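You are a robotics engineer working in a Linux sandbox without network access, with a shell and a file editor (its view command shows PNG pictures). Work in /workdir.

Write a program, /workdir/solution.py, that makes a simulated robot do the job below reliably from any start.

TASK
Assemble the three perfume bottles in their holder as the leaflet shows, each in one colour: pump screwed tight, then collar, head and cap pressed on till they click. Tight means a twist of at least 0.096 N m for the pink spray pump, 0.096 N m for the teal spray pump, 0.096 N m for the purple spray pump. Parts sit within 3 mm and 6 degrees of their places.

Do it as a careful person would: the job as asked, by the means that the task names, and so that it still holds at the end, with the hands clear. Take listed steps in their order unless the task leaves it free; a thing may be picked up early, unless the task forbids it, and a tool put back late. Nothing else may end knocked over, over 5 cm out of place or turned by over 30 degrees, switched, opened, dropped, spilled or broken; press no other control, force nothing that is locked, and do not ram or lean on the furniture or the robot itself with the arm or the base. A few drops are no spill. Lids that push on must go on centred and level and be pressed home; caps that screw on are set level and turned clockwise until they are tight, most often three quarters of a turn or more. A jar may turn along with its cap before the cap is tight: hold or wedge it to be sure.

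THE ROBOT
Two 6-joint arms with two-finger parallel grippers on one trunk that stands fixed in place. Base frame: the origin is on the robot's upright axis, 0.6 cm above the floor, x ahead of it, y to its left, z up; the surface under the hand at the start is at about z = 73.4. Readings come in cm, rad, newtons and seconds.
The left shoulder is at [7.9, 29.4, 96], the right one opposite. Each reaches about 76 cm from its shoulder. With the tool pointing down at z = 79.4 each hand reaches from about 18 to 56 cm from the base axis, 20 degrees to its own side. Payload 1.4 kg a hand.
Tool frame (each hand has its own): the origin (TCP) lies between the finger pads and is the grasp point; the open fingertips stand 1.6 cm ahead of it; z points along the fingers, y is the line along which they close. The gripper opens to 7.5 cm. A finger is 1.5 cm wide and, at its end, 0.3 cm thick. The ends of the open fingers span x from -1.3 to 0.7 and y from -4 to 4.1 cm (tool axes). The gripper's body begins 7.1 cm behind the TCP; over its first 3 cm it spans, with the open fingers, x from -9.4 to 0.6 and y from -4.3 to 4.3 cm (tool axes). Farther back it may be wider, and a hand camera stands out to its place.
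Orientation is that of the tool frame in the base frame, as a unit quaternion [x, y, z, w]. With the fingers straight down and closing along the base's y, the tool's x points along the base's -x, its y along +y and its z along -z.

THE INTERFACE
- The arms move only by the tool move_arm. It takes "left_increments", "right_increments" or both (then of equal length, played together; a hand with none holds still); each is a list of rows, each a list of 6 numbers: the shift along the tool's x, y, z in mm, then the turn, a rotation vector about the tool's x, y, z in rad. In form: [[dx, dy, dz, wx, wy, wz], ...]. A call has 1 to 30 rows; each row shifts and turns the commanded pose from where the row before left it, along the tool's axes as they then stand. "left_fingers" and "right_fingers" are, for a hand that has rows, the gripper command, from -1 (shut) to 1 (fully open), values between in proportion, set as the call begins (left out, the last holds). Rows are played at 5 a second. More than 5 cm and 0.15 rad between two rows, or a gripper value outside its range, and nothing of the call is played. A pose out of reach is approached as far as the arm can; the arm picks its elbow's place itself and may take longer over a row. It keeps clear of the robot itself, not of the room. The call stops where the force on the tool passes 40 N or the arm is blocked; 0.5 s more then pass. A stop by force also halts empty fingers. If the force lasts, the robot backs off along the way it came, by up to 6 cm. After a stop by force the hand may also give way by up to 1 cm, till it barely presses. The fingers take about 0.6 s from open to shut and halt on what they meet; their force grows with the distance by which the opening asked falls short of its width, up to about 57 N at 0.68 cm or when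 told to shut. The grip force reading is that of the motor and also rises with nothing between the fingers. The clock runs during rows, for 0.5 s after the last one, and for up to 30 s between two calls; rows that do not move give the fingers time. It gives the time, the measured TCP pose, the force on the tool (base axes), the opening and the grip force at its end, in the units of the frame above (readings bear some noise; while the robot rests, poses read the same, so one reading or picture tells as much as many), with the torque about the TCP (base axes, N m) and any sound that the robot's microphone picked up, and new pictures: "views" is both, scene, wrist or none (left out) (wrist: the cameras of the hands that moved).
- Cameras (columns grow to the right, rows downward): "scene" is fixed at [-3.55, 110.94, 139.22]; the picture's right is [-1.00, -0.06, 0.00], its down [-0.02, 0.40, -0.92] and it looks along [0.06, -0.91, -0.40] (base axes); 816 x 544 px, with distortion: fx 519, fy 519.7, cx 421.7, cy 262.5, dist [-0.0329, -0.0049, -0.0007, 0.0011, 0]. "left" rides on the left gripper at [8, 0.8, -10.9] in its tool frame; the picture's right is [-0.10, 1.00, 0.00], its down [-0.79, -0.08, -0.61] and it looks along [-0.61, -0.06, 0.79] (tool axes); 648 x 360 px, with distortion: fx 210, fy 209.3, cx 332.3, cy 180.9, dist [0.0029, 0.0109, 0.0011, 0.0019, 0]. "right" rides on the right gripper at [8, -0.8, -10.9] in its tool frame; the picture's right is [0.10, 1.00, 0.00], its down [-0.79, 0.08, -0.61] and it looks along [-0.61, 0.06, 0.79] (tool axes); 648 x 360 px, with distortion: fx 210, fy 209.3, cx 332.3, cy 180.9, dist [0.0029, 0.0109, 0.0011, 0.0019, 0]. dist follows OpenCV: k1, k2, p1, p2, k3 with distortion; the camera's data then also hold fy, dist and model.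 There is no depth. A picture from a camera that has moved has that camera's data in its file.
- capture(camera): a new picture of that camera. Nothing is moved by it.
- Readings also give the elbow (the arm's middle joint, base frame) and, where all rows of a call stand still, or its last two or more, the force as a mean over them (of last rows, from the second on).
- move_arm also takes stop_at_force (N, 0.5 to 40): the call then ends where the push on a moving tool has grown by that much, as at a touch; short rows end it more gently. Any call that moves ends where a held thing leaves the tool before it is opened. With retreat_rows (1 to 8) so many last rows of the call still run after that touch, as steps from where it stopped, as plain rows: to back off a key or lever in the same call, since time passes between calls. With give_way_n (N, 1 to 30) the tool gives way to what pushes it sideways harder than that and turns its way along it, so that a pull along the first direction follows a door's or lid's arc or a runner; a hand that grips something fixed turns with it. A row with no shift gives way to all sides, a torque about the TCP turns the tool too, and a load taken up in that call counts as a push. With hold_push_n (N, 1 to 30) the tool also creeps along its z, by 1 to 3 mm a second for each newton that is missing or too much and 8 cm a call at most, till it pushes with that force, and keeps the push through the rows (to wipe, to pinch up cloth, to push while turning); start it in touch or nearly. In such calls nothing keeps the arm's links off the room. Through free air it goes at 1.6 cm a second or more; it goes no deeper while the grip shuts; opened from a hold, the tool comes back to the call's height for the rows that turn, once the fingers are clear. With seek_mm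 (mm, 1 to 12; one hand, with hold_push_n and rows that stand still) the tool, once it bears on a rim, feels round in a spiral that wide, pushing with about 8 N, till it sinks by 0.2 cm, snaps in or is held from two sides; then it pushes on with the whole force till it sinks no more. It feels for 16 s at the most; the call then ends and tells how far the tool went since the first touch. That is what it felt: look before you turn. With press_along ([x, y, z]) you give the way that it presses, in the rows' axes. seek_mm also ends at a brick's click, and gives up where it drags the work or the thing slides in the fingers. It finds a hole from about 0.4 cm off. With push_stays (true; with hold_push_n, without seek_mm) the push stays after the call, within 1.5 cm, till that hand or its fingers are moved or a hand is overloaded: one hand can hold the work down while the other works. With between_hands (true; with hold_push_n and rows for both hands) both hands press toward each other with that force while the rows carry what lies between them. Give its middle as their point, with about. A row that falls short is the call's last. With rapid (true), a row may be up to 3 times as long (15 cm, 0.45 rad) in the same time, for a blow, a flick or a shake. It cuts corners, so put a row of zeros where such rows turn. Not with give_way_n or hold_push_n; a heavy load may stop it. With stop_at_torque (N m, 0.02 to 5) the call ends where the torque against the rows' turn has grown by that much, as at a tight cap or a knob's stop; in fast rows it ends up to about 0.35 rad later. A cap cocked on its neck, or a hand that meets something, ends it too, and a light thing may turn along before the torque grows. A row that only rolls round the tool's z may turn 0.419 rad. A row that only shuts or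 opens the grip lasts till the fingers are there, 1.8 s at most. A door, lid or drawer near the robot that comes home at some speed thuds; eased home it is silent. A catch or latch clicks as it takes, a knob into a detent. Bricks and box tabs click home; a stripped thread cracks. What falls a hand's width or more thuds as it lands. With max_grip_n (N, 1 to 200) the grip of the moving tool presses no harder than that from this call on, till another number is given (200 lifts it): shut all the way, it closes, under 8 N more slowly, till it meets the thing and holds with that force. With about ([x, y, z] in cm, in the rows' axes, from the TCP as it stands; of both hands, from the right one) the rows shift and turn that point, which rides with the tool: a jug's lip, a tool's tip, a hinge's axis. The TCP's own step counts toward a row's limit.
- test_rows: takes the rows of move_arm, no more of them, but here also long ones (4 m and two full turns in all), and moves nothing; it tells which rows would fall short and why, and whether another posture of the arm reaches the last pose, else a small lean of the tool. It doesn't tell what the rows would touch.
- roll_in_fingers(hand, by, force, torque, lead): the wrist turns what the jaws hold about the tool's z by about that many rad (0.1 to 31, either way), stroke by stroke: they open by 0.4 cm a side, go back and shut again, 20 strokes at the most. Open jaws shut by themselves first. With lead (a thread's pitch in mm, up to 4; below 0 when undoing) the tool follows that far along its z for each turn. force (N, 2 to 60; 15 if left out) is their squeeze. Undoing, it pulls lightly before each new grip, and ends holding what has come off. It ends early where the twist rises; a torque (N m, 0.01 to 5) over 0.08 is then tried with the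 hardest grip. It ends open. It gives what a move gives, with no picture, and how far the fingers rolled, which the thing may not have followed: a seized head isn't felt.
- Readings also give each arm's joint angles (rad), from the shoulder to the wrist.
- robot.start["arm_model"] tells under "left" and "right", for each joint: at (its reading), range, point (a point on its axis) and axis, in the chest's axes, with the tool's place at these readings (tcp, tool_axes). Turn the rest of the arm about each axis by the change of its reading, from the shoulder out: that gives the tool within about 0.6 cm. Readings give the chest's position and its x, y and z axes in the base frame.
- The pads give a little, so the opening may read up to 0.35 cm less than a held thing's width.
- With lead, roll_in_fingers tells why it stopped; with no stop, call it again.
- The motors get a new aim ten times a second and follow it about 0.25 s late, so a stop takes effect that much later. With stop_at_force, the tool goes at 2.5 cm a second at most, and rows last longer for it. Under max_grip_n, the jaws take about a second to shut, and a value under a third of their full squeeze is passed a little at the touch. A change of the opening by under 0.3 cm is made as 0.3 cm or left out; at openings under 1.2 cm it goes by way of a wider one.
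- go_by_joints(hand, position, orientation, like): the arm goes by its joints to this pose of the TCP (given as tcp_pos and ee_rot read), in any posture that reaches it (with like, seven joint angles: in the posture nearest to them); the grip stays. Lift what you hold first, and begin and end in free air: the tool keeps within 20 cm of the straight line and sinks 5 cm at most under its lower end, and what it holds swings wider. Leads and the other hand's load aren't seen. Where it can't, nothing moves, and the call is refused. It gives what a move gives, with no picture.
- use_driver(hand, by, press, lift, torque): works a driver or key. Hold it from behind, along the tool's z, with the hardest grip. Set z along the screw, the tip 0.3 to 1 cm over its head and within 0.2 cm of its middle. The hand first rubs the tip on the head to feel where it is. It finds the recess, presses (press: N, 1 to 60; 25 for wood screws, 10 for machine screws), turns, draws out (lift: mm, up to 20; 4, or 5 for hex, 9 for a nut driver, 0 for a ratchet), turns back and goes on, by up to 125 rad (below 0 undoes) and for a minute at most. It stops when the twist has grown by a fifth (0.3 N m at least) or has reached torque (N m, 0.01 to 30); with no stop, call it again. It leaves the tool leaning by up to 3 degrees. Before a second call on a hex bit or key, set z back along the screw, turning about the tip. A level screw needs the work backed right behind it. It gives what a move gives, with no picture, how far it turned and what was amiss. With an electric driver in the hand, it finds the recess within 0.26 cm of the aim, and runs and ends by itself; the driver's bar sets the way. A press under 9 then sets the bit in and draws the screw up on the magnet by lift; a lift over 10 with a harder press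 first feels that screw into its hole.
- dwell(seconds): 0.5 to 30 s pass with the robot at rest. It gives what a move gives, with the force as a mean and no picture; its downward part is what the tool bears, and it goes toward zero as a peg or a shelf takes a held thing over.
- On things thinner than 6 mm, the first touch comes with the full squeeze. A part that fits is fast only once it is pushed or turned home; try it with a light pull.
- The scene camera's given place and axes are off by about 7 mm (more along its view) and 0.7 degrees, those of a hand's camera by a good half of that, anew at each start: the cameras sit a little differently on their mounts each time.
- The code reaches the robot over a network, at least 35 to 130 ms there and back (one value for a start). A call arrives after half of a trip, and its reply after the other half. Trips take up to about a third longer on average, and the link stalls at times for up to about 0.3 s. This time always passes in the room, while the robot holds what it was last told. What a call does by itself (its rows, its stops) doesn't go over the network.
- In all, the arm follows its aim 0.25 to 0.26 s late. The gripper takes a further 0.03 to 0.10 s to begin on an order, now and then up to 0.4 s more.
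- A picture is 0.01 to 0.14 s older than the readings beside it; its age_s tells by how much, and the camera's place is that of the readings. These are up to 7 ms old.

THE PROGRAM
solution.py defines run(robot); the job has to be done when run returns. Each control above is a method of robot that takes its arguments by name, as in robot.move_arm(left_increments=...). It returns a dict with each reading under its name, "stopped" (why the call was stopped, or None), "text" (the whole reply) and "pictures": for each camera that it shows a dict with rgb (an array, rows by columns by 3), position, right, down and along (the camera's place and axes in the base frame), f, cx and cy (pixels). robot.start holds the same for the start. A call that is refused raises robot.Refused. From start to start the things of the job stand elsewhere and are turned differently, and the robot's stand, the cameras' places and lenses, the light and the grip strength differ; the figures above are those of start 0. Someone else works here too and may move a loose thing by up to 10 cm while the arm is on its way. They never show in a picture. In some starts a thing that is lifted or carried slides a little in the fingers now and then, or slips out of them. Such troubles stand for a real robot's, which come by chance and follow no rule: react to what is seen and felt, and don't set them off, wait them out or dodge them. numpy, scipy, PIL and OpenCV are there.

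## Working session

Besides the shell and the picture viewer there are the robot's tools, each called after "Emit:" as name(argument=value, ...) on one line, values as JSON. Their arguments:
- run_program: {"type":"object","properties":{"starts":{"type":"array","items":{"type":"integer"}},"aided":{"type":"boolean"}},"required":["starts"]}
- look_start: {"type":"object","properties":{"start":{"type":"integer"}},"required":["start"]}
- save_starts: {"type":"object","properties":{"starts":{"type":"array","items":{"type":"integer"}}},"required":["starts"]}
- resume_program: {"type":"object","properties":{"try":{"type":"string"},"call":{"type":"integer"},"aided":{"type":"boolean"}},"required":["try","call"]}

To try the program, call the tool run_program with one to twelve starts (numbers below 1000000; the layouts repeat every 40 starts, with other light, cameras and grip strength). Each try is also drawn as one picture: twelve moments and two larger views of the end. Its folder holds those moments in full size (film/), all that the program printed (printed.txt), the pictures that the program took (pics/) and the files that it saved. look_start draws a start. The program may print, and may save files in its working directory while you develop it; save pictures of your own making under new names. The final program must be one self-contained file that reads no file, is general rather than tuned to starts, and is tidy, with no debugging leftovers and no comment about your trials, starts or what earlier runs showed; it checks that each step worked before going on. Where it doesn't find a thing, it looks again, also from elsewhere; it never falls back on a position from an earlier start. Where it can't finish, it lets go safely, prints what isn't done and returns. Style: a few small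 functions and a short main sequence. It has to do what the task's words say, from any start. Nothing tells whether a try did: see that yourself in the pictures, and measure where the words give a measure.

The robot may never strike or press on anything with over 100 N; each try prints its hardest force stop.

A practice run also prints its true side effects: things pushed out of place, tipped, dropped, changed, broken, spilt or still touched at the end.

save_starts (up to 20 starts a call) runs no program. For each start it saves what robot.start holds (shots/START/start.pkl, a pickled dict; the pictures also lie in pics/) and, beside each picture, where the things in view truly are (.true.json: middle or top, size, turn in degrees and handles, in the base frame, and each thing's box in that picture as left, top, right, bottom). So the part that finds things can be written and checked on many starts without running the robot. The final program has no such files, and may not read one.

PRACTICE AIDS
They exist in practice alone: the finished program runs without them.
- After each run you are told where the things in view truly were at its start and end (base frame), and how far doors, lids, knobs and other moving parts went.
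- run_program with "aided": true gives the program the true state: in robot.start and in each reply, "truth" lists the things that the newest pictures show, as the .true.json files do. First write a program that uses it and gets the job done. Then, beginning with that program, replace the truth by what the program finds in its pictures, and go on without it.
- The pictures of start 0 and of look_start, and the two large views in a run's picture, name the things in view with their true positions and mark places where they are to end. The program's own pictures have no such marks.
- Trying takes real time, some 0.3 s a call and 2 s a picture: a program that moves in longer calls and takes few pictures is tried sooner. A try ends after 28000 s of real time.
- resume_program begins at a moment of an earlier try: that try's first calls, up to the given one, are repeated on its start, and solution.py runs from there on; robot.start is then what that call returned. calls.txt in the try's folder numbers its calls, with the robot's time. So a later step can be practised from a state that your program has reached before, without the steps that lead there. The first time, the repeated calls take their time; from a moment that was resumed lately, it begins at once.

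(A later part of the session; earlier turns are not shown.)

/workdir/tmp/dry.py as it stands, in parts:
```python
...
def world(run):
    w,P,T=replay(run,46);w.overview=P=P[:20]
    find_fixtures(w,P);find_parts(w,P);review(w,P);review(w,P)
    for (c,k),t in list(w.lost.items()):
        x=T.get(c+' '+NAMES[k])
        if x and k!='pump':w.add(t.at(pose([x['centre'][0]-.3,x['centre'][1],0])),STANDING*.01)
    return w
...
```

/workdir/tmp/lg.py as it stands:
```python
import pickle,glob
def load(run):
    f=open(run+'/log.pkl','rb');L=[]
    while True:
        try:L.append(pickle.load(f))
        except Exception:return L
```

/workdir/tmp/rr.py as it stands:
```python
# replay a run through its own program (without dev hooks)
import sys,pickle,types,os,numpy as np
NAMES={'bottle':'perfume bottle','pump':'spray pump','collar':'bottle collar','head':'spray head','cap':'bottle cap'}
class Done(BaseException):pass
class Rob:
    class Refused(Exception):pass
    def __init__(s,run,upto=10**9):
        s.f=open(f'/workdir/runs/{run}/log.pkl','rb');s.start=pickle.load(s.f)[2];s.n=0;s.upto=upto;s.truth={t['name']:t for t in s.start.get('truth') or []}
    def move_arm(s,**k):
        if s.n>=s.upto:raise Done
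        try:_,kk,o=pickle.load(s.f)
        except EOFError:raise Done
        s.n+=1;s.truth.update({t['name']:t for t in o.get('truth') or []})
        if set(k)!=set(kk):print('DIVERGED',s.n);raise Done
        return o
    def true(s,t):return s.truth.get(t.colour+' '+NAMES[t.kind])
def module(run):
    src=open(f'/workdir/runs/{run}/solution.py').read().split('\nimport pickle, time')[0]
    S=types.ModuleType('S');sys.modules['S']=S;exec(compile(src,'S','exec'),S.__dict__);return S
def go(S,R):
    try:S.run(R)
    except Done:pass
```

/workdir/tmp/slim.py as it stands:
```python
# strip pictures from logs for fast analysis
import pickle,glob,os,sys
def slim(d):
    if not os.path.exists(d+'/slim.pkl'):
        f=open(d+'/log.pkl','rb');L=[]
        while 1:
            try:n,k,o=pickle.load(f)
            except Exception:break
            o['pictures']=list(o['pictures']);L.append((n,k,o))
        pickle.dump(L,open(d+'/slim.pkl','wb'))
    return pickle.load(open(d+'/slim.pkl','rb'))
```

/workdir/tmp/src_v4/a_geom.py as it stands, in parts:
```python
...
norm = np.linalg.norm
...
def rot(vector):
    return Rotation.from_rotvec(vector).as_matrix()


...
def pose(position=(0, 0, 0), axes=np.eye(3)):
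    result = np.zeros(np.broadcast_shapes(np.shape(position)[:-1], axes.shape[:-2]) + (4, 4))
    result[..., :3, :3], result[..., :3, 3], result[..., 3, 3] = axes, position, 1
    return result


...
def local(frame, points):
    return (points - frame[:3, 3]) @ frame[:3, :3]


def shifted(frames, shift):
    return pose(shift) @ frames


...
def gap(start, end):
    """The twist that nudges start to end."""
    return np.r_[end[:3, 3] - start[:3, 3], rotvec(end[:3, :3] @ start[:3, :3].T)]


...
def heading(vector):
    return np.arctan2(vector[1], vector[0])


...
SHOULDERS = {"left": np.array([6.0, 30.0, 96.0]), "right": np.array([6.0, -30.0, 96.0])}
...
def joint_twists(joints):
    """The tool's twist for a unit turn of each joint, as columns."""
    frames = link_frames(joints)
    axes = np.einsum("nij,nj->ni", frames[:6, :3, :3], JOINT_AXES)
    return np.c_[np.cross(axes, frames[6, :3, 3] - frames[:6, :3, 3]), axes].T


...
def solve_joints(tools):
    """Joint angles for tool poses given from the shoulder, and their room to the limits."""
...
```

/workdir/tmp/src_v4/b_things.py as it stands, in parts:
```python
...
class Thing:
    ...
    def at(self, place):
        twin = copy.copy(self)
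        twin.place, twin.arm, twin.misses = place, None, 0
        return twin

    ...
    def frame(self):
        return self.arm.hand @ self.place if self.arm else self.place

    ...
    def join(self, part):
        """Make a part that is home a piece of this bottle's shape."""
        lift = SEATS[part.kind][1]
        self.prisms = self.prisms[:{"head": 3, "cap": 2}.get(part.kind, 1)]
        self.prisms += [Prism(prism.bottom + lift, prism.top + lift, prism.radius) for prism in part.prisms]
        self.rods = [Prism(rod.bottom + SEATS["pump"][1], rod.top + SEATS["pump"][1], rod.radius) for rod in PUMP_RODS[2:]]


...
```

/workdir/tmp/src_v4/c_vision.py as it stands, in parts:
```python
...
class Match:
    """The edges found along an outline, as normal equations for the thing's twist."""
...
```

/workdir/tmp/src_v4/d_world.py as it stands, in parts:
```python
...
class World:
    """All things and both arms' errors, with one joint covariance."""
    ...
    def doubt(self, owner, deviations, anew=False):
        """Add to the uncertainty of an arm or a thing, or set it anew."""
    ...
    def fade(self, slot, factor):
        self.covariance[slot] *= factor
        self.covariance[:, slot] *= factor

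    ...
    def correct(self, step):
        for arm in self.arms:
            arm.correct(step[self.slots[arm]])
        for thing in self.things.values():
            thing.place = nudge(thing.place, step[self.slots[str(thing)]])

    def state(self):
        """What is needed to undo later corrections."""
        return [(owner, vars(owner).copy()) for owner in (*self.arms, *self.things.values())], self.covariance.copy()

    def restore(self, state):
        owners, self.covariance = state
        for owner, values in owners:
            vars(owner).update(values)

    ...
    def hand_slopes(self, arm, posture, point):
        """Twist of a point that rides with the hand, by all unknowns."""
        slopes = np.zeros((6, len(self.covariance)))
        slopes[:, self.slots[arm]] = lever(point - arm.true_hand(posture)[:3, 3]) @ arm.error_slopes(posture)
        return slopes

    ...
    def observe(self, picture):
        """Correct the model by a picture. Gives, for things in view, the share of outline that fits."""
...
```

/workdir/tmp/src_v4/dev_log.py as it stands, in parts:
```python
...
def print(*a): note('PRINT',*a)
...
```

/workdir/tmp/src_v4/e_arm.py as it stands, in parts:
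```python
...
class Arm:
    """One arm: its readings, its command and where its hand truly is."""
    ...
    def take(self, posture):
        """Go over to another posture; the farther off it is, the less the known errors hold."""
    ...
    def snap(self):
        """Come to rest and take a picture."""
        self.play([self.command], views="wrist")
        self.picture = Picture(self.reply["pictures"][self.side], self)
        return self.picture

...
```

View /workdir/tmp/a.png

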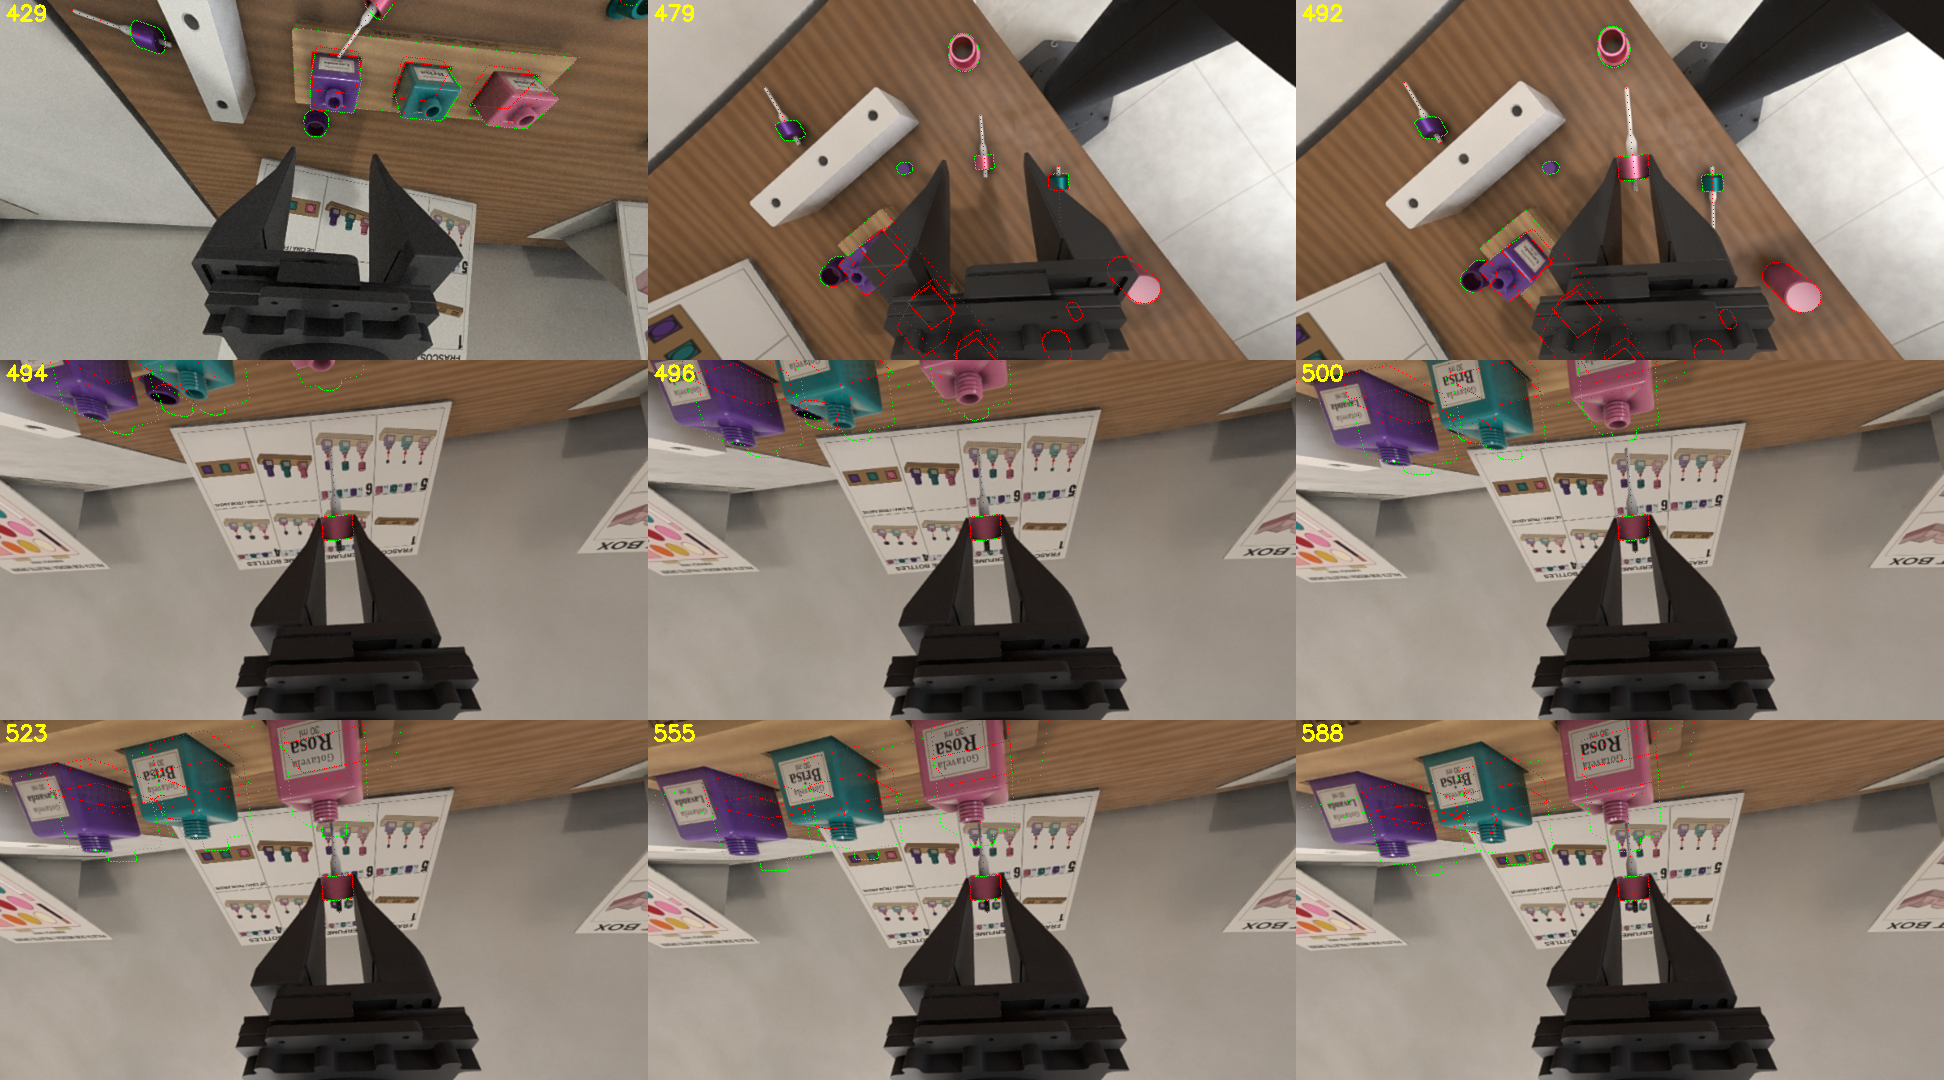

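```bash
cd /workdir/tmp && export OMP_NUM_THREADS=1 && cat > shares.py <<'E'
from rr import *
import multiprocessing,glob
np.set_printoptions(precision=3,suppress=True,linewidth=170)
def one(run):
    S=module(run);R=Rob(run);S.print=lambda *a:None;out=[]
    mi=S.Match.__init__
    def init(s,o,*a):mi(s,o,*a);s.n=len(o.points);s.len=len(o.points)*max(1.5,(o.high-o.low).sum()/50) ;s.rng=o.range
    S.Match.__init__=init
    mm=S.World.matches;last=[]
    def matches(s,*a):
        last[:]=list(mm(s,*a));return list(last)
    S.World.matches=matches
    lk=S.Arm.look
    def look(a):
        a.snap();h=a.hand;c=a.picture.camera
        J=a.world.hand_slopes(a,a.posture,h[:3,3]);
        r=a.world.observe(a.picture)
        M=[m for m,_ in last if not m.thing.arm]
        out.append(dict(n=R.n,side=a.side,M=[(str(m.thing),m.n,m.share,m.rng) for m in M],corr=S.gap(h,a.hand),q=a.posture.joints,lean=np.degrees(np.arctan2(-h[2,0],-h[2,2]))))
        return r
    S.Arm.look=look
    try:go(S,R)
    except KeyError:pass
    pickle.dump(out,open(f'/workdir/runs/{run}/shares.pkl','wb'))
if __name__=='__main__':multiprocessing.Pool(2,maxtasksperchild=1).map(one,[os.path.basename(r) for a in sys.argv[1:] for r in sorted(glob.glob('/workdir/runs/'+a))],1)
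E
time python3 shares.py '029_*'; python3 - <<'E'
import pickle,glob,numpy as np
np.set_printoptions(precision=2,suppress=True,linewidth=170)
for r in sorted(glob.glob('/workdir/runs/029_*')):
    O=pickle.load(open(r+'/shares.pkl','rb'))
    s=np.array([sum(m[1]*m[2] for m in o['M'])/max(1,sum(m[1] for m in o['M'])) for o in O]);n=np.array([sum(m[1] for m in o['M']) for o in O])
    print(r[-7:],len(O),np.percentile(s,[1,5,20,50,90]),[(o['n'],round(x,2),int(k),round(o['lean'])) for o,x,k in zip(O,s.tolist(),n) if x<.45][:12])
    c=np.array([np.degrees(np.linalg.norm(o['corr'][3:])) for o in O]);i=np.argsort(-c)[:5]
    print('    corr',[(O[k]['n'],round(float(c[k]),1),round(O[k]['lean'])) for k in i])
E
```

```text
start21 146 [0.56 0.57 0.66 0.82 0.94] []
    corr [(44, 0.6, 24), (89, 0.5, 30), (668, 0.5, 65), (104, 0.4, 30), (225, 0.3, 23)]
start22 257 [0.   0.64 0.78 0.84 0.92] [(165, 0.0, 91, 18), (169, 0.0, 0, 17), (182, 0.41, 87, 36), (184, 0.0, 0, 34), (698, 0.0, 14, 65)]
    corr [(291, 0.9, 66), (227, 0.4, -17), (313, 0.3, 65), (929, 0.3, 18), (243, 0.3, -18)]
start23 100 [0.01 0.03 0.71 0.8  0.9 ] [(114, 0.18, 742, 35), (116, 0.4, 509, 37), (143, 0.42, 577, 36), (147, 0.19, 849, 35), (494, 0.03, 187, 59), (496, 0.02, 228, 60), (500, 0.02, 243, 59), (523, 0.02, 267, 61), (555, 0.01, 269, 60), (588, 0.01, 270, 59), (617, 0.03, 265, 54)]
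    corr [(99, 1.1, 36), (116, 0.6, 37), (304, 0.5, 28), (619, 0.5, -28), (479, 0.5, -30)]
start24 343 [0.27 0.69 0.78 0.84 0.92] [(192, 0.0, 0, 16), (329, 0.39, 241, 61), (332, 0.24, 181, 61), (364, 0.18, 111, 61), (366, 0.31, 183, 61), (452, 0.22, 280, -43)]
    corr [(45, 0.8, 30), (1283, 0.7, 24), (1487, 0.4, 18), (1502, 0.4, 18), (1785, 0.4, 12)]
start25 264 [0.56 0.67 0.81 0.85 0.93] [(558, 0.41, 189, 30)]
    corr [(269, 0.3, -6), (562, 0.2, -60), (336, 0.2, 24), (790, 0.2, -48), (1226, 0.2, 6)]
start26 276 [0.58 0.68 0.76 0.84 0.9 ] [(129, 0.0, 0, 12), (1018, 0.0, 0, 5)]
    corr [(771, 0.7, 65), (291, 0.3, 41), (305, 0.3, 42), (1020, 0.3, 6), (614, 0.2, 6)]
start27 322 [0.06 0.64 0.76 0.82 0.9 ] [(103, 0.04, 560, 15), (527, 0.04, 423, 41), (529, 0.03, 302, 42), (539, 0.15, 263, 42), (541, 0.21, 212, 42), (543, 0.11, 176, 42), (545, 0.04, 360, 42)]
    corr [(964, 0.7, -60), (212, 0.5, 45), (152, 0.5, 17), (156, 0.4, 30), (60, 0.4, 30)]
start28 299 [0.54 0.67 0.76 0.83 0.9 ] [(60, 0.0, 0, 29)]
    corr [(922, 0.5, 60), (44, 0.5, 31), (266, 0.3, 24), (98, 0.2, 36), (511, 0.2, -29)]
real	6m12.475s
user	11m28.782s
sys	0m3.027s
```

```bash
cd /workdir/tmp && python3 show.py 029_start23 f 112 114 116 141 143 147 && cp a.png b.png && python3 show.py 029_start27 f 98 103 520 527 529 545 && python3 -c "
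import cv2,numpy as np
cv2.imwrite('a.png',np.vstack([cv2.imread('b.png'),cv2.imread('a.png')]))"
```

```text
(no output)
```

View /workdir/tmp/a.png

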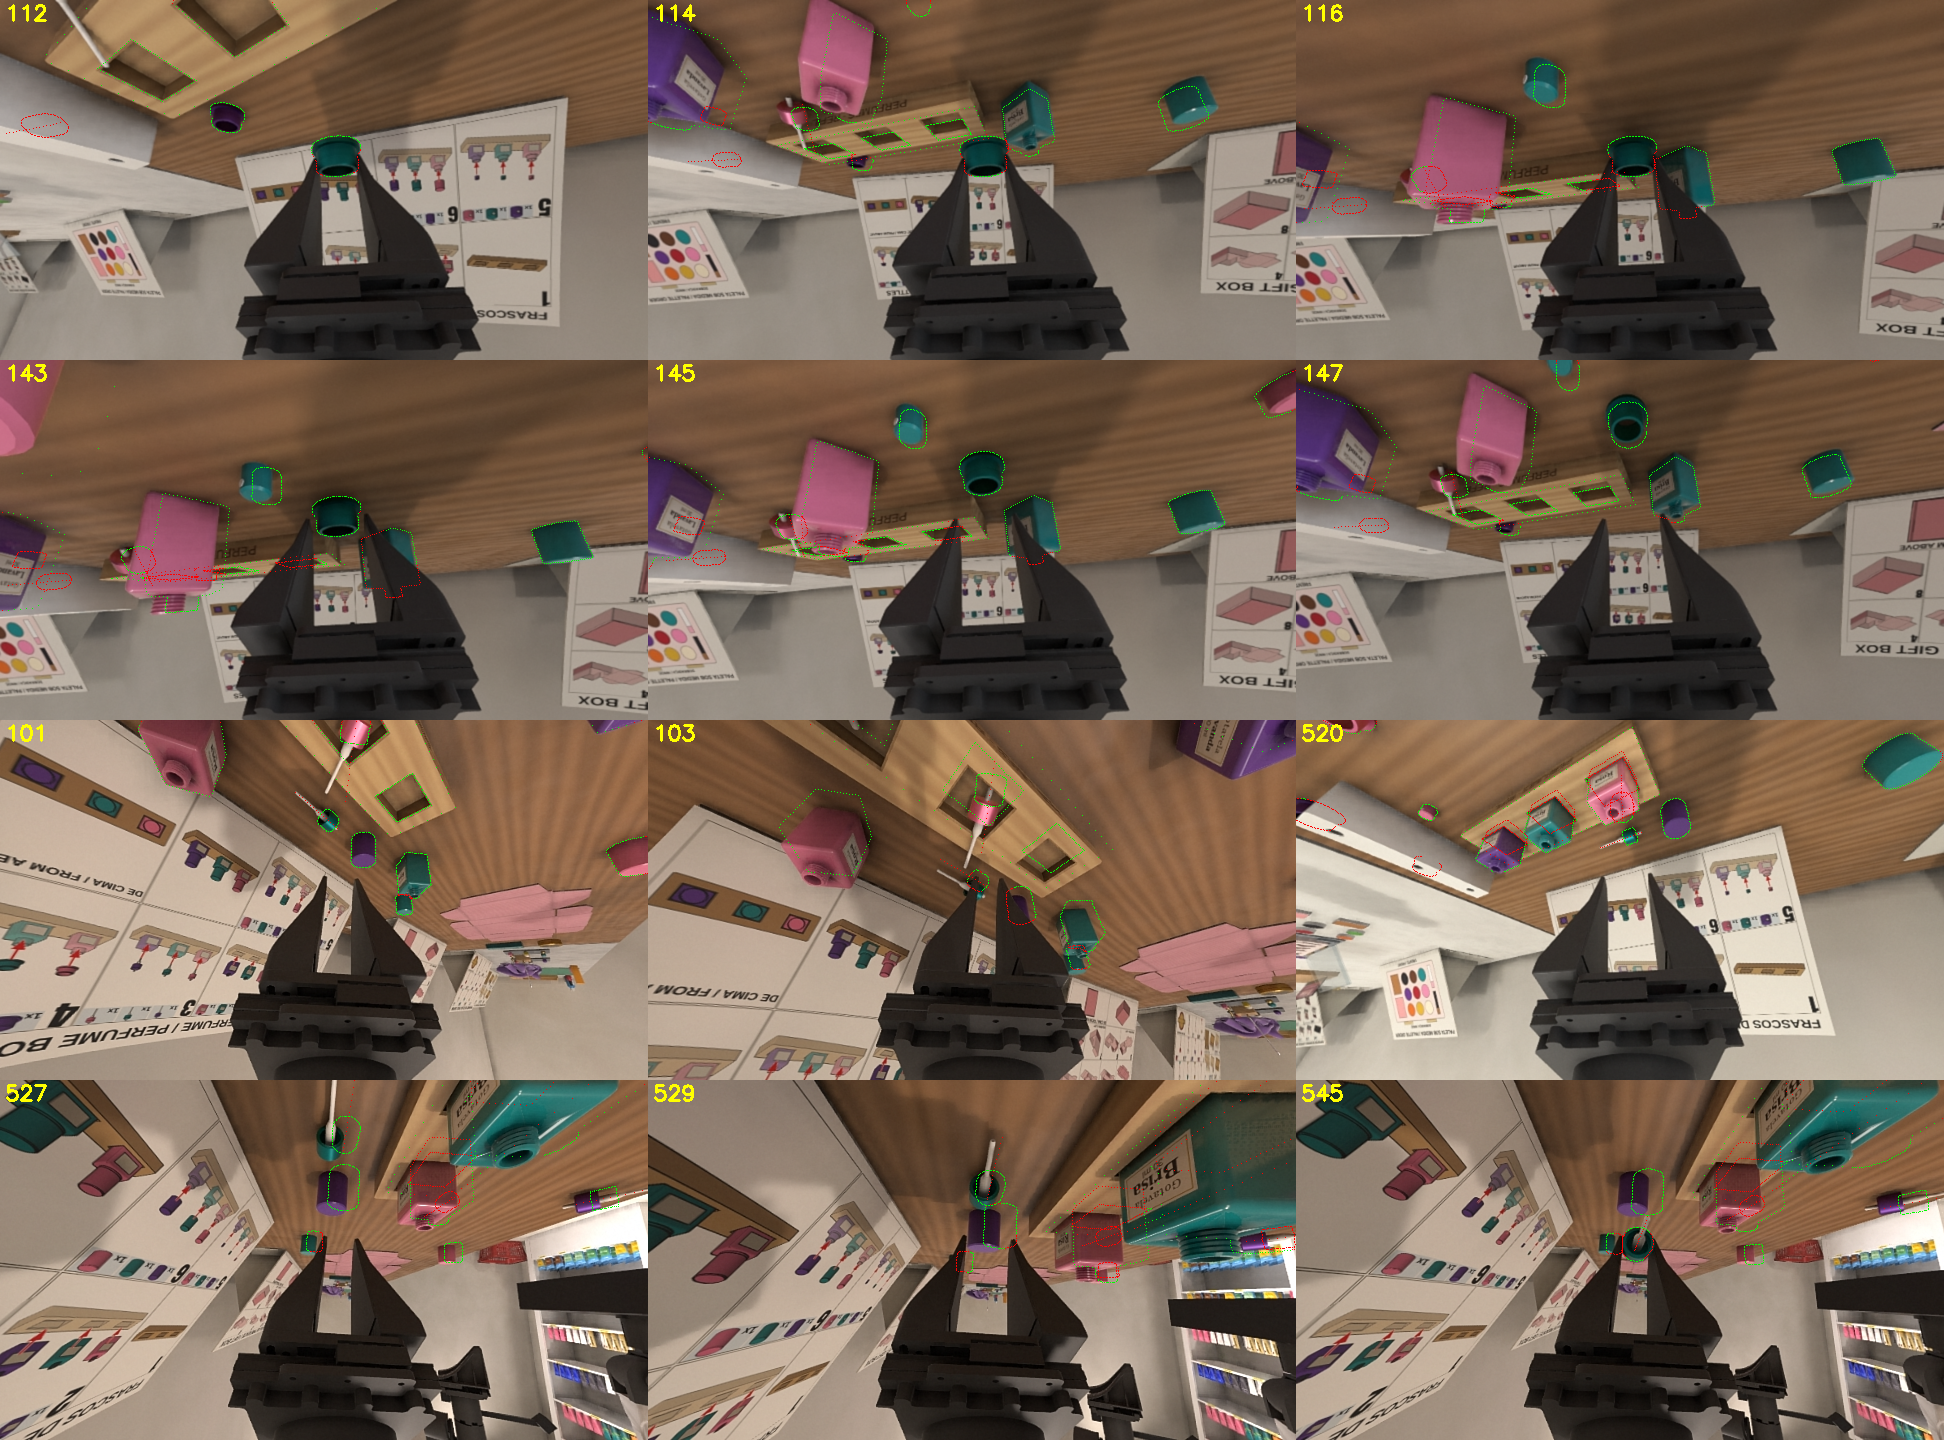

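```bash
cd /workdir/tmp && export OMP_NUM_THREADS=1 && cat > lock.py <<'E'
from rr import *
import multiprocessing,glob,copy
np.set_printoptions(precision=3,suppress=True,linewidth=190)
def one(a):
    run,calls=a
    S=module(run);R=Rob(run,max(calls)+1);S.print=lambda *a:None;out=[]
    def look(a):
        a.snap();w=a.world
        if R.n in calls:
            st=w.state();h=a.hand
            q=np.array(a.reply[a.side+'_joint angles'])
            for _ in range(3):
                d=np.zeros((6,6));d[5]=[.7]*3+[.04]*3;w.fade(w.slots[a][-6:],0);w.doubt(a,d.ravel());r=w.observe(a.picture)
            tw=S.gap(h,a.hand);dq=np.linalg.solve(S.joint_twists(a.posture.joints),tw)
            out.append(f"{run} {R.n} {a.side} q {a.posture.joints.round(2)} rep {q.round(2)} tq {a.posture.torques.round(1)}\n     share {np.mean(list(r.values())):.2f} twist {tw} dq {dq} F {a.force} age {a.reply['pictures'][a.side].get('age_s')}")
            w.restore(st)
        return w.observe(a.picture)
    S.Arm.look=look
    go(S,R);return '\n'.join(out)
for r in multiprocessing.Pool(2,maxtasksperchild=1).map(one,[('029_start23',[99,101,112,114,116,143,147,149,152,479,494,496,500,523]),('029_start27',[101,103,520,527,529,545]),('029_start24',[329,332,364,452])],1):print(r)
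E
python3 lock.py
```

```text
029_start23 99 left q [-0.53  1.09 -0.86  0.6  -0.06  0.08] rep [ 0.53  1.09  0.    0.71  0.6   1.51 -0.08] tq [ 0.  12.8  5.9  0.9  0.  -0. ]
     share 0.90 twist [-1.298  0.005 -0.19   0.003  0.014  0.001] dq [-0.011 -0.072  0.14  -0.056  0.004 -0.011] F [-3.   2.1 -0.4] age 0.136
029_start23 101 left q [-0.53  1.15 -0.81  0.47 -0.06  0.08] rep [ 0.53  1.15  0.    0.76  0.47  1.51 -0.08] tq [ 0.  13.   5.9  1.   0.  -0. ]
     share 0.85 twist [-0.038  0.006  0.127  0.003 -0.005  0.003] dq [-0.002 -0.008  0.012 -0.007  0.007 -0.001] F [ 0.6 -1.5 -0.3] age 0.112
029_start23 112 left q [-0.52  1.13 -0.92  0.62 -0.07  0.09] rep [ 0.52  1.13  0.    0.65  0.62  1.5  -0.09] tq [ 0.  12.9  5.9  0.9  0.  -0. ]
     share 0.89 twist [-0.298  0.05  -0.112 -0.     0.     0.002] dq [-0.002 -0.027  0.057 -0.03   0.003 -0.004] F [-0.2  0.3 -1.4] age 0.109
029_start23 114 left q [-0.39  0.38  0.36  0.09 -0.    0.  ] rep [ 0.39  0.38  0.    1.93  0.09  1.57 -0.  ] tq [0.  8.1 5.3 0.9 0.  0. ]
     share 0.82 twist [ 1.309 -0.128  0.156  0.004 -0.013  0.002] dq [ 0.006  0.035 -0.051  0.006  0.003  0.009] F [ 1.9 -1.2  0.2] age 0.139
029_start23 116 left q [-0.39  0.54  0.48 -0.22 -0.    0.  ] rep [ 0.39  0.54  0.    2.05 -0.22  1.57 -0.  ] tq [ 0.   8.5  4.5  1.   0.  -0. ]
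     share 0.76 twist [ 1.081 -0.096 -0.085  0.01   0.002 -0.001] dq [ 0.005  0.032 -0.056  0.03   0.002  0.01 ] F [-0.8 -0.2  0.3] age 0.119
029_start23 143 left q [-0.4   0.57  0.52 -0.26  0.01 -0.01] rep [ 0.4   0.57  0.    2.09 -0.26  1.58  0.01] tq [ 0.   8.4  4.2  0.9 -0.  -0. ]
     share 0.73 twist [ 0.545  0.213 -0.109  0.008  0.006  0.005] dq [ 0.008  0.016 -0.029  0.022  0.002  0.005] F [1.1 0.  1.3] age 0.134
029_start23 147 left q [-0.4   0.36  0.4   0.07  0.01 -0.01] rep [0.4  0.36 0.   1.97 0.07 1.58 0.01] tq [ 0.   8.   5.2  0.9 -0.   0. ]
     share 0.85 twist [ 0.721 -0.137  0.113 -0.001 -0.007  0.007] dq [ 0.002  0.019 -0.028  0.003  0.004 -0.003] F [-0.3 -0.2 -1.4] age 0.124
029_start23 149 left q [-0.66  0.6  -0.16  0.83  0.35 -1.09] rep [0.66 0.6  0.   1.41 0.83 1.92 1.08] tq [ 0.   9.6  5.3  0.4 -0.2  0. ]
     share 0.81 twist [ 0.71   0.05   0.008 -0.002  0.006  0.002] dq [ 0.012  0.024 -0.039  0.016 -0.007  0.009] F [-2.1  1.9 -0.3] age 0.115
029_start23 479 left q [-0.67  0.94 -0.47  1.07 -0.55 -1.39] rep [0.67 0.94 0.   1.1  1.07 1.02 1.39] tq [ 0.  11.1  4.9  0.   0.3  0. ]
     share 0.94 twist [-0.646 -0.148 -0.002  0.006  0.003  0.001] dq [-0.011 -0.019  0.034 -0.017  0.003 -0.015] F [-1.7  1.9  0.1] age 0.132
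029_start23 494 left q [-0.5   0.4   0.36 -0.35  0.09 -0.04] rep [ 0.5   0.4   0.    1.93 -0.35  1.66  0.04] tq [ 0.   8.6  5.6  1.3 -0.   0. ]
     share 0.93 twist [ 0.976 -0.047  0.462 -0.003 -0.02   0.005] dq [ 0.007  0.02  -0.032 -0.007  0.001  0.007] F [ 2.1 -0.7  0. ] age 0.122
029_start23 496 left q [-0.5   0.44  0.42 -0.48  0.1  -0.03] rep [ 0.5   0.44  0.    1.99 -0.48  1.66  0.03] tq [ 0.   8.6  5.3  1.3 -0.  -0. ]
     share 0.86 twist [ 1.011 -0.07   0.455 -0.004 -0.014 -0.001] dq [ 0.01   0.02  -0.038  0.004 -0.008  0.007] F [-0.4  0.5  2. ] age 0.125
029_start23 500 left q [-0.49  0.47  0.42 -0.49  0.09 -0.03] rep [ 0.49  0.47  0.    2.   -0.49  1.66  0.03] tq [ 0.   8.7  5.2  1.3 -0.   0. ]
     share 0.67 twist [ 0.96  -0.044  0.536  0.004 -0.011  0.006] dq [ 0.006  0.015 -0.042  0.019  0.003  0.008] F [-0.7 -0.1  0.2] age 0.129
029_start23 523 left q [-0.5   0.54  0.46 -0.62  0.09 -0.03] rep [ 0.5   0.54  0.    2.02 -0.62  1.66  0.03] tq [ 0.   8.9  4.9  1.3 -0.   0. ]
     share 0.19 twist [-0.  0. -0. -0.  0. -0.] dq [ 0. -0.  0.  0. -0. -0.] F [0.9 0.2 6.7] age 0.133
029_start27 101 right q [ 0.52  0.75 -0.33  0.55  0.07 -0.04] rep [ 0.52  0.75  0.    1.24  0.55  1.5  -0.04] tq [ 0.  11.   5.7  0.8 -0.  -0. ]
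     share 0.85 twist [-0.023  0.037 -0.021  0.     0.002  0.001] dq [ 0.     0.002 -0.003  0.003  0.002 -0.   ] F [-2.1 -0.4 -0.3] age 0.095
029_start27 103 right q [ 0.5   1.13 -0.87  0.98  0.07  0.08] rep [0.5  1.13 0.   0.7  0.98 1.5  0.08] tq [ 0.  12.4  5.4  0.5 -0.   0. ]
     share 0.75 twist [-1.127 -0.15  -0.395 -0.004  0.011  0.001] dq [ 0.007 -0.067  0.145 -0.067 -0.     0.006] F [-3.8 -1.6  0.4] age 0.103
029_start27 520 left q [-0.51  0.85 -0.63  0.98 -0.02 -0.01] rep [0.51 0.85 0.   0.94 0.98 1.56 0.01] tq [ 0.  11.3  5.5  0.5  0.   0. ]
     share 0.74 twist [ 0.055  0.128 -0.077  0.001 -0.001 -0.   ] dq [ 0.002 -0.001  0.005 -0.004  0.001  0.003] F [ 1.7 -0.5 -0.7] age 0.098
029_start27 527 right q [ 0.4   1.18 -0.98  0.85  0.61 -0.81] rep [ 0.4   1.18  0.    0.59  0.85  0.96 -0.82] tq [ 0.  12.8  5.6  0.7 -0.3  0. ]
     share 0.78 twist [-1.141 -0.135 -0.53  -0.004  0.006  0.002] dq [ 0.006 -0.108  0.231 -0.118 -0.003  0.003] F [-1.1 -0.5 -1. ] age 0.074
029_start27 529 right q [ 0.39  1.37 -1.18  0.86  0.63 -0.83] rep [ 0.39  1.37  0.    0.37  0.87  0.94 -0.83] tq [ 0.  13.2  5.6  0.6 -0.3  0. ]
     share 0.41 twist [-1.814  0.067 -0.401 -0.027 -0.058  0.005] dq [ 0.025 -0.655  1.344 -0.728 -0.051 -0.008] F [-1.1 -0.5  0.4] age 0.086
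029_start27 545 right q [ 0.39  1.32 -1.25  0.97  0.62 -0.82] rep [ 0.39  1.32  0.    0.31  0.98  0.95 -0.82] tq [ 0.  13.   5.5  0.7 -0.3  0. ]
     share 0.78 twist [-1.504 -0.252 -0.136  0.001  0.003  0.003] dq [ 0.005 -0.691  1.407 -0.716  0.001  0.004] F [-0.4  0.4 -0.8] age 0.1
029_start24 329 left q [-0.32  0.79  0.03  0.39 -1.02  1.01] rep [ 0.32  0.79  0.    1.6   0.4   0.55 -1.01] tq [ 0.  10.1  4.6  0.4  0.4 -0. ]
     share 0.50 twist [-0.08223654  0.082703    0.01320759 -0.01099094 -0.01637144 -0.00345923] dq [ 0.00273457 -0.00962081  0.0238926  -0.02683456 -0.0071115   0.00754146] F [ 1.5 -0.6 -1.3] age 0.037
029_start24 332 left q [-0.32  0.82  0.03  0.37 -1.03  1.02] rep [ 0.32  0.82  0.    1.6   0.37  0.55 -1.01] tq [ 0.  10.1  4.4  0.4  0.4  0. ]
     share 0.29 twist [ 0.30499948  0.1338619   0.20985885 -0.02928935  0.00552766  0.03716557] dq [ 0.01131526 -0.01463585  0.04355758 -0.08987542 -0.01884717 -0.06656824] F [-0.7 -0.1 -0.1] age 0.025
029_start24 364 left q [-0.32  0.87  0.05  0.28 -1.03  1.  ] rep [ 0.32  0.87  0.    1.62  0.28  0.54 -1.  ] tq [ 0.  10.2  4.3  0.4  0.4 -0. ]
     share 0.42 twist [ 0.11143091  0.03646143  0.40670718 -0.01387531  0.01321828  0.0092948 ] dq [ 0.00574189 -0.00394902 -0.00155763 -0.00241006 -0.0148759  -0.0187049 ] F [0.9 0.4 0.3] age 0.049
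029_start24 452 left q [-0.75  0.88 -0.14  0.9   0.74  1.39] rep [ 0.75  0.88  0.    1.44  0.9   2.31 -1.39] tq [ 0.  10.2  4.2 -0.1 -0.4  0. ]
     share 0.88 twist [ 0.18495984  0.33368479  0.38689288  0.00415956 -0.01018162  0.0010523 ] dq [ 0.00637767 -0.01155437  0.01066687 -0.0080002   0.010319    0.00626214] F [-0.2  2.1 10. ] age 0.043
```

```bash
cd /workdir/tmp && export OMP_NUM_THREADS=1 && python3 - <<'E'
from slim import *
import numpy as np,sys
sys.path[:0]=['/workdir/tmp']
from rr import module
S=module('029_start23')
np.set_printoptions(precision=3,suppress=True,linewidth=190)
for run,calls in (('029_start23',[3,20,42,44,59,96,99,101,112,114,147,149,479,494]),('029_start27',[42,101,103,520,527,545])):
    L=slim('/workdir/runs/'+run)
    for c in calls:
        n,k,o=L[c];s='left' if 'left_increments' in k else 'right'
        q=np.array(o[s+'_joint angles']);sg=-1 if s=='left' else 1
        rd=S.pose(o[s+'_tcp_pos'],S.Rotation.from_quat(o[s+'_ee_rot']).as_matrix())
        j=S.solve_joints(S.shifted(rd,-S.SHOULDERS[s]))[0]
        rep=np.array([sg*q[0],q[1],q[3]-np.pi/2,q[4],-sg*(q[5]-np.pi/2),sg*q[6]])
        print(run,c,s,o['chest position'],o['chest axes'][2],o[s+'_tcp_pos'],j-rep)
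print(L[103][2]['text'])
E
```

```text
029_start23 3 left [0.01, -0.02, 96.0] [0.0, 0.0, 1.0] [25.51, 38.34, 93.38] [ 0.002  0.002 -0.002  0.002  0.001  0.001]
029_start23 20 left [0.01, -0.02, 96.0] [0.0, 0.0, 1.0] [40.4, 32.09, 92.45] [ 0.    -0.     0.     0.     0.003  0.001]
029_start23 42 right [0.01, -0.02, 96.0] [0.0, 0.0, 1.0] [40.52, -31.85, 92.46] [-0.    -0.002  0.004 -0.003 -0.    -0.001]
029_start23 44 right [0.01, -0.02, 96.0] [0.0, 0.0, 1.0] [48.9, 0.08, 86.07] [-0.001  0.001 -0.001  0.001 -0.001 -0.   ]
029_start23 59 right [0.01, -0.02, 96.0] [0.0, 0.0, 1.0] [48.57, 0.14, 85.09] [ 0.001 -0.001  0.001  0.001 -0.001  0.001]
029_start23 96 right [0.01, -0.02, 96.0] [0.0, 0.0, 1.0] [34.82, 1.06, 85.13] [-0.001 -0.001  0.    -0.002  0.001  0.   ]
029_start23 99 left [0.01, -0.02, 96.0] [0.0, 0.0, 1.0] [60.62, -2.72, 88.04] [ 0.     0.002 -0.007  0.004  0.002 -0.001]
029_start23 101 left [0.01, -0.02, 96.0] [0.0, 0.0, 1.0] [61.42, -3.03, 83.75] [-0.001  0.001 -0.003  0.002  0.001  0.   ]
029_start23 112 left [0.01, -0.02, 96.0] [0.0, 0.0, 1.0] [61.29, -2.39, 87.14] [-0.001  0.001 -0.001  0.003  0.     0.002]
029_start23 114 left [0.01, -0.02, 96.0] [0.0, 0.0, 1.0] [49.21, 12.04, 87.74] [ 0.    -0.     0.002 -0.001  0.    -0.001]
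029_start23 147 left [0.01, -0.02, 96.0] [0.0, 0.0, 1.0] [48.39, 12.22, 87.21] [ 0.001 -0.    -0.001  0.001 -0.001 -0.   ]
029_start23 149 left [0.01, -0.02, 96.0] [0.0, 0.0, 1.0] [44.3, 2.93, 89.09] [ 0.     0.001  0.001 -0.002 -0.001 -0.001]
029_start23 479 left [0.01, -0.02, 96.0] [0.0, 0.0, 1.0] [35.92, -9.2, 86.42] [ 0.001  0.    -0.     0.002 -0.001  0.001]
029_start23 494 left [0.01, -0.02, 96.0] [0.0, 0.0, 1.0] [54.43, 5.21, 94.17] [-0.001 -0.    -0.    -0.001 -0.001 -0.001]
029_start27 42 right [-0.01, 0.0, 96.0] [0.0, 0.0, 1.0] [40.45, -31.97, 92.43] [-0.001 -0.001  0.002 -0.001  0.001  0.001]
029_start27 101 right [-0.01, 0.0, 96.0] [0.0, 0.0, 1.0] [53.19, -2.08, 88.59] [ 0.     0.001 -0.002  0.001 -0.001  0.   ]
029_start27 103 right [-0.01, 0.0, 96.0] [0.0, 0.0, 1.0] [53.46, -2.43, 82.9] [-0.001 -0.     0.001 -0.002 -0.002 -0.   ]
029_start27 520 left [-0.01, 0.0, 96.0] [0.0, 0.0, 1.0] [51.09, 4.42, 90.2] [-0.    -0.001  0.002 -0.002 -0.001 -0.001]
029_start27 527 right [-0.01, 0.0, 96.0] [0.0, 0.0, 1.0] [59.04, -0.13, 85.91] [ 0.    -0.001  0.001  0.001 -0.001  0.   ]
029_start27 545 right [-0.01, 0.0, 96.0] [0.0, 0.0, 1.0] [60.03, 0.06, 85.97] [-0.001 -0.005  0.01  -0.005 -0.001  0.002]
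time: 200.2
left_tcp_pos: [27.39, 42.12, 96.82]
left_ee_rot: [-0.203, 0.978, 0.01, 0.037]
left_ft_force: [1.9, 0.2, 0.3]
left_mean force: [1.73, 0.47, 0.63]
left_moment: [-0.02, -0.03, -0.01]
left_gripper_width: 2.0
left_finger_force: 0.1
left_joint angles: [-0.501, -0.002, 0.0, 1.864, 1.203, 1.567, -0.093]
left_elbow: [7.67, 30.9, 122.41]
right_tcp_pos: [53.46, -2.43, 82.9]
right_ee_rot: [-0.21, 0.963, 0.079, 0.152]
right_ft_force: [-3.8, -1.6, 0.4]
right_mean force: [-4.29, -1.96, 0.02]
right_moment: [0.01, -0.02, 0.05]
right_gripper_width: 1.51
right_finger_force: 0.1
right_joint angles: [0.501, 1.126, 0.0, 0.7, 0.979, 1.504, 0.082]
right_elbow: [28.69, -17.6, 107.4]
right joints allow a turn about the tool's z of: [1.92, -2.094]
chest position: [-0.01, 0.0, 96.0]
chest axes: [[1.0, 0.0, 0.0], [0.0, 1.0, 0.0], [0.0, 0.0, 1.0]]
```

```bash
cd /workdir/tmp && export OMP_NUM_THREADS=1 && python3 - <<'E'
from slim import *
import numpy as np,sys
sys.path[:0]=['/workdir/tmp']
from rr import module
S=module('029_start23')
np.set_printoptions(precision=2,suppress=True,linewidth=190)
for run,rng,names in (('029_start23',range(96,150),['teal bottle collar','purple bottle collar']),('029_start23',range(488,530),['pink spray pump','purple bottle collar']),('029_start27',range(520,570),['teal spray pump','purple bottle cap'])):
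    L=slim('/workdir/runs/'+run)
    for c in rng:
        n,k,o=L[c];s='left' if 'left_increments' in k else 'right'
        if not o['pictures']:continue
        rd=S.pose(o[s+'_tcp_pos'],S.Rotation.from_quat(o[s+'_ee_rot']).as_matrix())
        T={t['name']:np.array(t['centre']) for t in o['truth']}
        print(run,c,s,rd[:3,3],[T.get(n) for n in names],S.local(rd,T[names[0]]) if names[0] in T else '')
E
```

```text
029_start23 96 right [34.82  1.06 85.13] [array([60.9, -1.9, 75.5]), array([ 58.3, -14. ,  75.5])] [-11.55 -21.31  13.93]
029_start23 99 left [60.62 -2.72 88.04] [array([60.9, -1.9, 75.5]), array([ 58.3, -14. ,  75.5])] [8.71 0.76 9.03]
029_start23 101 left [61.42 -3.03 83.75] [array([60.9, -1.9, 75.5]), array([ 58.3, -14. ,  75.5])] [6.47 0.52 5.25]
029_start23 106 left [61.94 -2.81 79.93] [array([60.9, -1.9, 75.5]), array([ 58.3, -14. ,  75.5])] [4.06 0.06 2.25]
029_start23 108 left [61.68 -2.7  79.03] [array([60.9, -1.9, 75.5]), array([ 58.3, -14. ,  75.5])] [3.22 0.14 1.81]
029_start23 110 left [61.75 -2.71 79.02] [array([61.1, -1.8, 75.5]), array([ 58.3, -14. ,  75.5])] [3.2  0.31 1.83]
029_start23 112 left [61.29 -2.39 87.14] [array([60.3, -1.4, 83.5]), array([ 58.3, -14. ,  75.5])] [3.48 0.17 1.75]
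029_start23 114 left [49.21 12.04 87.74] [array([49.9, 12.6, 84.5]), array([ 58.3, -14. ,  75.5])] [1.87 0.78 2.68]
029_start23 116 left [49.35 12.17 80.35] [array([50.2, 12.7, 77.1]), array([ 58.3, -14. ,  75.5])] [1.82 0.82 2.75]
029_start23 143 left [48.37 12.17 78.67] [array([49.3, 13. , 75.5]), array([ 58.3, -14. ,  75.5])] [1.74 1.12 2.71]
029_start23 145 left [48.32 12.15 82.21] [array([49.3, 13. , 75.5]), array([ 58.3, -14. ,  75.5])] [4.06 1.17 5.37]
029_start23 147 left [48.39 12.22 87.21] [array([49.3, 13. , 75.5]), array([ 58.3, -14. ,  75.5])] [7.41 1.08 9.08]
029_start23 149 left [44.3   2.93 89.09] [array([49.3, 13. , 75.5]), array([ 58.3, -14. ,  75.5])] [-2.6   8.33 15.33]
029_start23 488 left [36.33 -9.28 77.17] [array([35. , -9.5, 75.7]), array([ 58.3, -14. ,  75.5])] [0.26 0.94 1.74]
029_start23 490 left [36.39 -9.34 77.25] [array([35.1, -9.5, 75.7]), array([ 58.3, -14. ,  75.5])] [0.16 0.97 1.77]
029_start23 492 left [36.35 -9.19 85.38] [array([35. , -9.4, 83.7]), array([ 58.3, -14. ,  75.5])] [0.15 0.98 1.93]
029_start23 494 left [54.43  5.21 94.17] [array([56. ,  5.6, 89.1]), array([ 58.3, -14. ,  75.5])] [4.14 0.96 3.2 ]
029_start23 496 left [54.57  5.35 92.14] [array([56.3,  5.6, 87.1]), array([ 58.3, -14. ,  75.5])] [4.13 0.86 3.27]
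029_start23 500 left [54.45  5.44 90.88] [array([56.1,  5.8, 85.9]), array([ 58.3, -14. ,  75.5])] [4.05 0.94 3.22]
029_start23 523 left [54.68  5.11 88.42] [array([56.7,  5.5, 83.8]), array([ 58.3, -14. ,  75.5])] [3.69 1.13 3.27]
029_start27 520 left [51.09  4.42 90.2 ] [array([59.2, -1.9, 74.9]), array([59.8,  6.3, 75.6])] [-3.73 -1.32 18.  ]
029_start27 522 left [41.23 10.69 86.67] [array([59.2, -1.9, 74.9]), array([59.8,  6.3, 75.6])] [-22.37  -0.34  10.93]
029_start27 525 right [46.02  1.78 87.69] [array([59.2, -1.9, 74.9]), array([59.8,  6.3, 75.6])] [ -3.94 -10.91  14.71]
029_start27 527 right [59.04 -0.13 85.91] [array([59.2, -1.9, 74.9]), array([59.8,  6.3, 75.6])] [ 9.   -0.24  6.58]
029_start27 529 right [60.35  0.4  81.6 ] [array([59.2, -1.9, 74.9]), array([59.8,  6.3, 75.6])] [6.5  0.86 2.91]
029_start27 539 right [61.33  0.53 78.84] [array([59.2, -1.9, 74.9]), array([59.8,  6.3, 75.6])] [4.72 1.8  0.64]
029_start27 541 right [60.97  0.42 77.49] [array([59.2, -1.9, 74.9]), array([59.8,  6.3, 75.6])] [ 3.65  1.38 -0.11]
029_start27 543 right [60.98  0.49 77.81] [array([59.4, -1.9, 75.1]), array([59.8,  6.3, 75.6])] [ 3.76  1.19 -0.05]
029_start27 545 right [60.03  0.06 85.97] [array([58.4, -2.4, 83.2]), array([59.8,  6.3, 75.6])] [ 3.86  1.21 -0.04]
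029_start27 547 right [30.49  2.54 86.13] [array([30.3, -0.3, 83.9]), array([59.8,  6.3, 75.6])] [ 2.98 -2.05 -0.02]
029_start27 549 right [30.55  3.02 79.02] [array([30.5,  0.2, 76.9]), array([59.8,  6.3, 75.6])] [ 2.79 -2.16 -0.11]
```

```bash
cd /workdir/tmp && export OMP_NUM_THREADS=1 && cat > free.py <<'E'
# per-picture free camera fit against true places
from rr import *
import multiprocessing,glob,copy
np.set_printoptions(precision=3,suppress=True,linewidth=190)
def one(run):
    S=module(run);R=Rob(run);S.print=lambda *a:None;out=[]
    z0=min(t['foot_top_z'][0] for t in R.truth.values() if 'cap' in t['name'] or 'perfume bottle' in t['name'] and 'leaflet' not in t['name'])
    last={}
    def free(a,pic,truth):
        w=a.world;st=w.state();things=w.things;po=a.posture;a.take(pic.posture);T={};d=[]
        for k,t in things.items():
            x=t.kind in S.KINDS and truth.get(t.colour+' '+NAMES[t.kind])
            if x and not t.arm and t.kind!='pump' and x['tilt']==0:
                p=np.r_[x['centre'][:2],x['foot_top_z'][0]-z0]
                if p[2]>.7:continue
                p[2]=.58 if p[2]>.3 else 0
                d.append(p-t.frame[:3,3]);T[k]=t.at(S.pose(p,S.rot(S.heading(t.frame[:,0])*S.Z)))
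        if T:
            w.things=T;w.covariance=w.covariance*0
            for t in T.values():w.doubt(str(t),[.03,.03,.01,0,0,.02])
            e=np.zeros((6,6));e[5,:3]=np.median(d,0);a.correct(e.ravel())
            for f in (1,1,.5):
                d=np.zeros((6,6));d[5]=[.7*f]*3+[.03*f]*3;w.fade(w.slots[a][-6:],0);w.doubt(a,d.ravel());r=w.observe(pic)
            sl=w.slots[a][-6:]
            out.append(dict(n=R.n,side=a.side,q=pic.posture.joints,lash=pic.posture.lash,hand=a.hand,cov=w.covariance[np.ix_(sl,sl)].copy(),shares=list(r.values()),F=a.force,z0=z0))
        w.things=things;w.restore(st)
    def look(a):
        a.snap()
        if np.linalg.norm(a.posture.joints-last.get(a.side,0))>.12:last[a.side]=a.posture.joints;free(a,a.picture,R.truth)
        return a.world.observe(a.picture)
    S.Arm.look=look
    sv=S.survey
    def survey(w):
        sv(w)
        for p in w.overview:free(p.arm,p,R.truth)
    S.survey=survey
    try:go(S,R)
    except KeyError:pass
    pickle.dump(out,open(f'/workdir/runs/{run}/free.pkl','wb'))
if __name__=='__main__':multiprocessing.Pool(2,maxtasksperchild=1).map(one,[os.path.basename(r) for a in sys.argv[1:] for r in sorted(glob.glob('/workdir/runs/'+a))],1)
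E
time python3 free.py '029_*'
```

```text
DIVERGED 202
DIVERGED 581
DIVERGED 108
DIVERGED 332
DIVERGED 377
DIVERGED 1242
DIVERGED 65
DIVERGED 207
real	3m54.730s
user	7m17.124s
sys	0m1.964s
```

```bash
cd /workdir/tmp && export OMP_NUM_THREADS=1 && sed -i 's/po=a.posture;a.take/a.errors=a.errors.copy();a.take/' free.py && (timeout 575 python3 free.py '029_*' ; ls ../runs/029*/free.pkl)
```

```text
../runs/029_start21/free.pkl
../runs/029_start22/free.pkl
../runs/029_start23/free.pkl
../runs/029_start24/free.pkl
../runs/029_start25/free.pkl
../runs/029_start26/free.pkl
../runs/029_start27/free.pkl
../runs/029_start28/free.pkl
```

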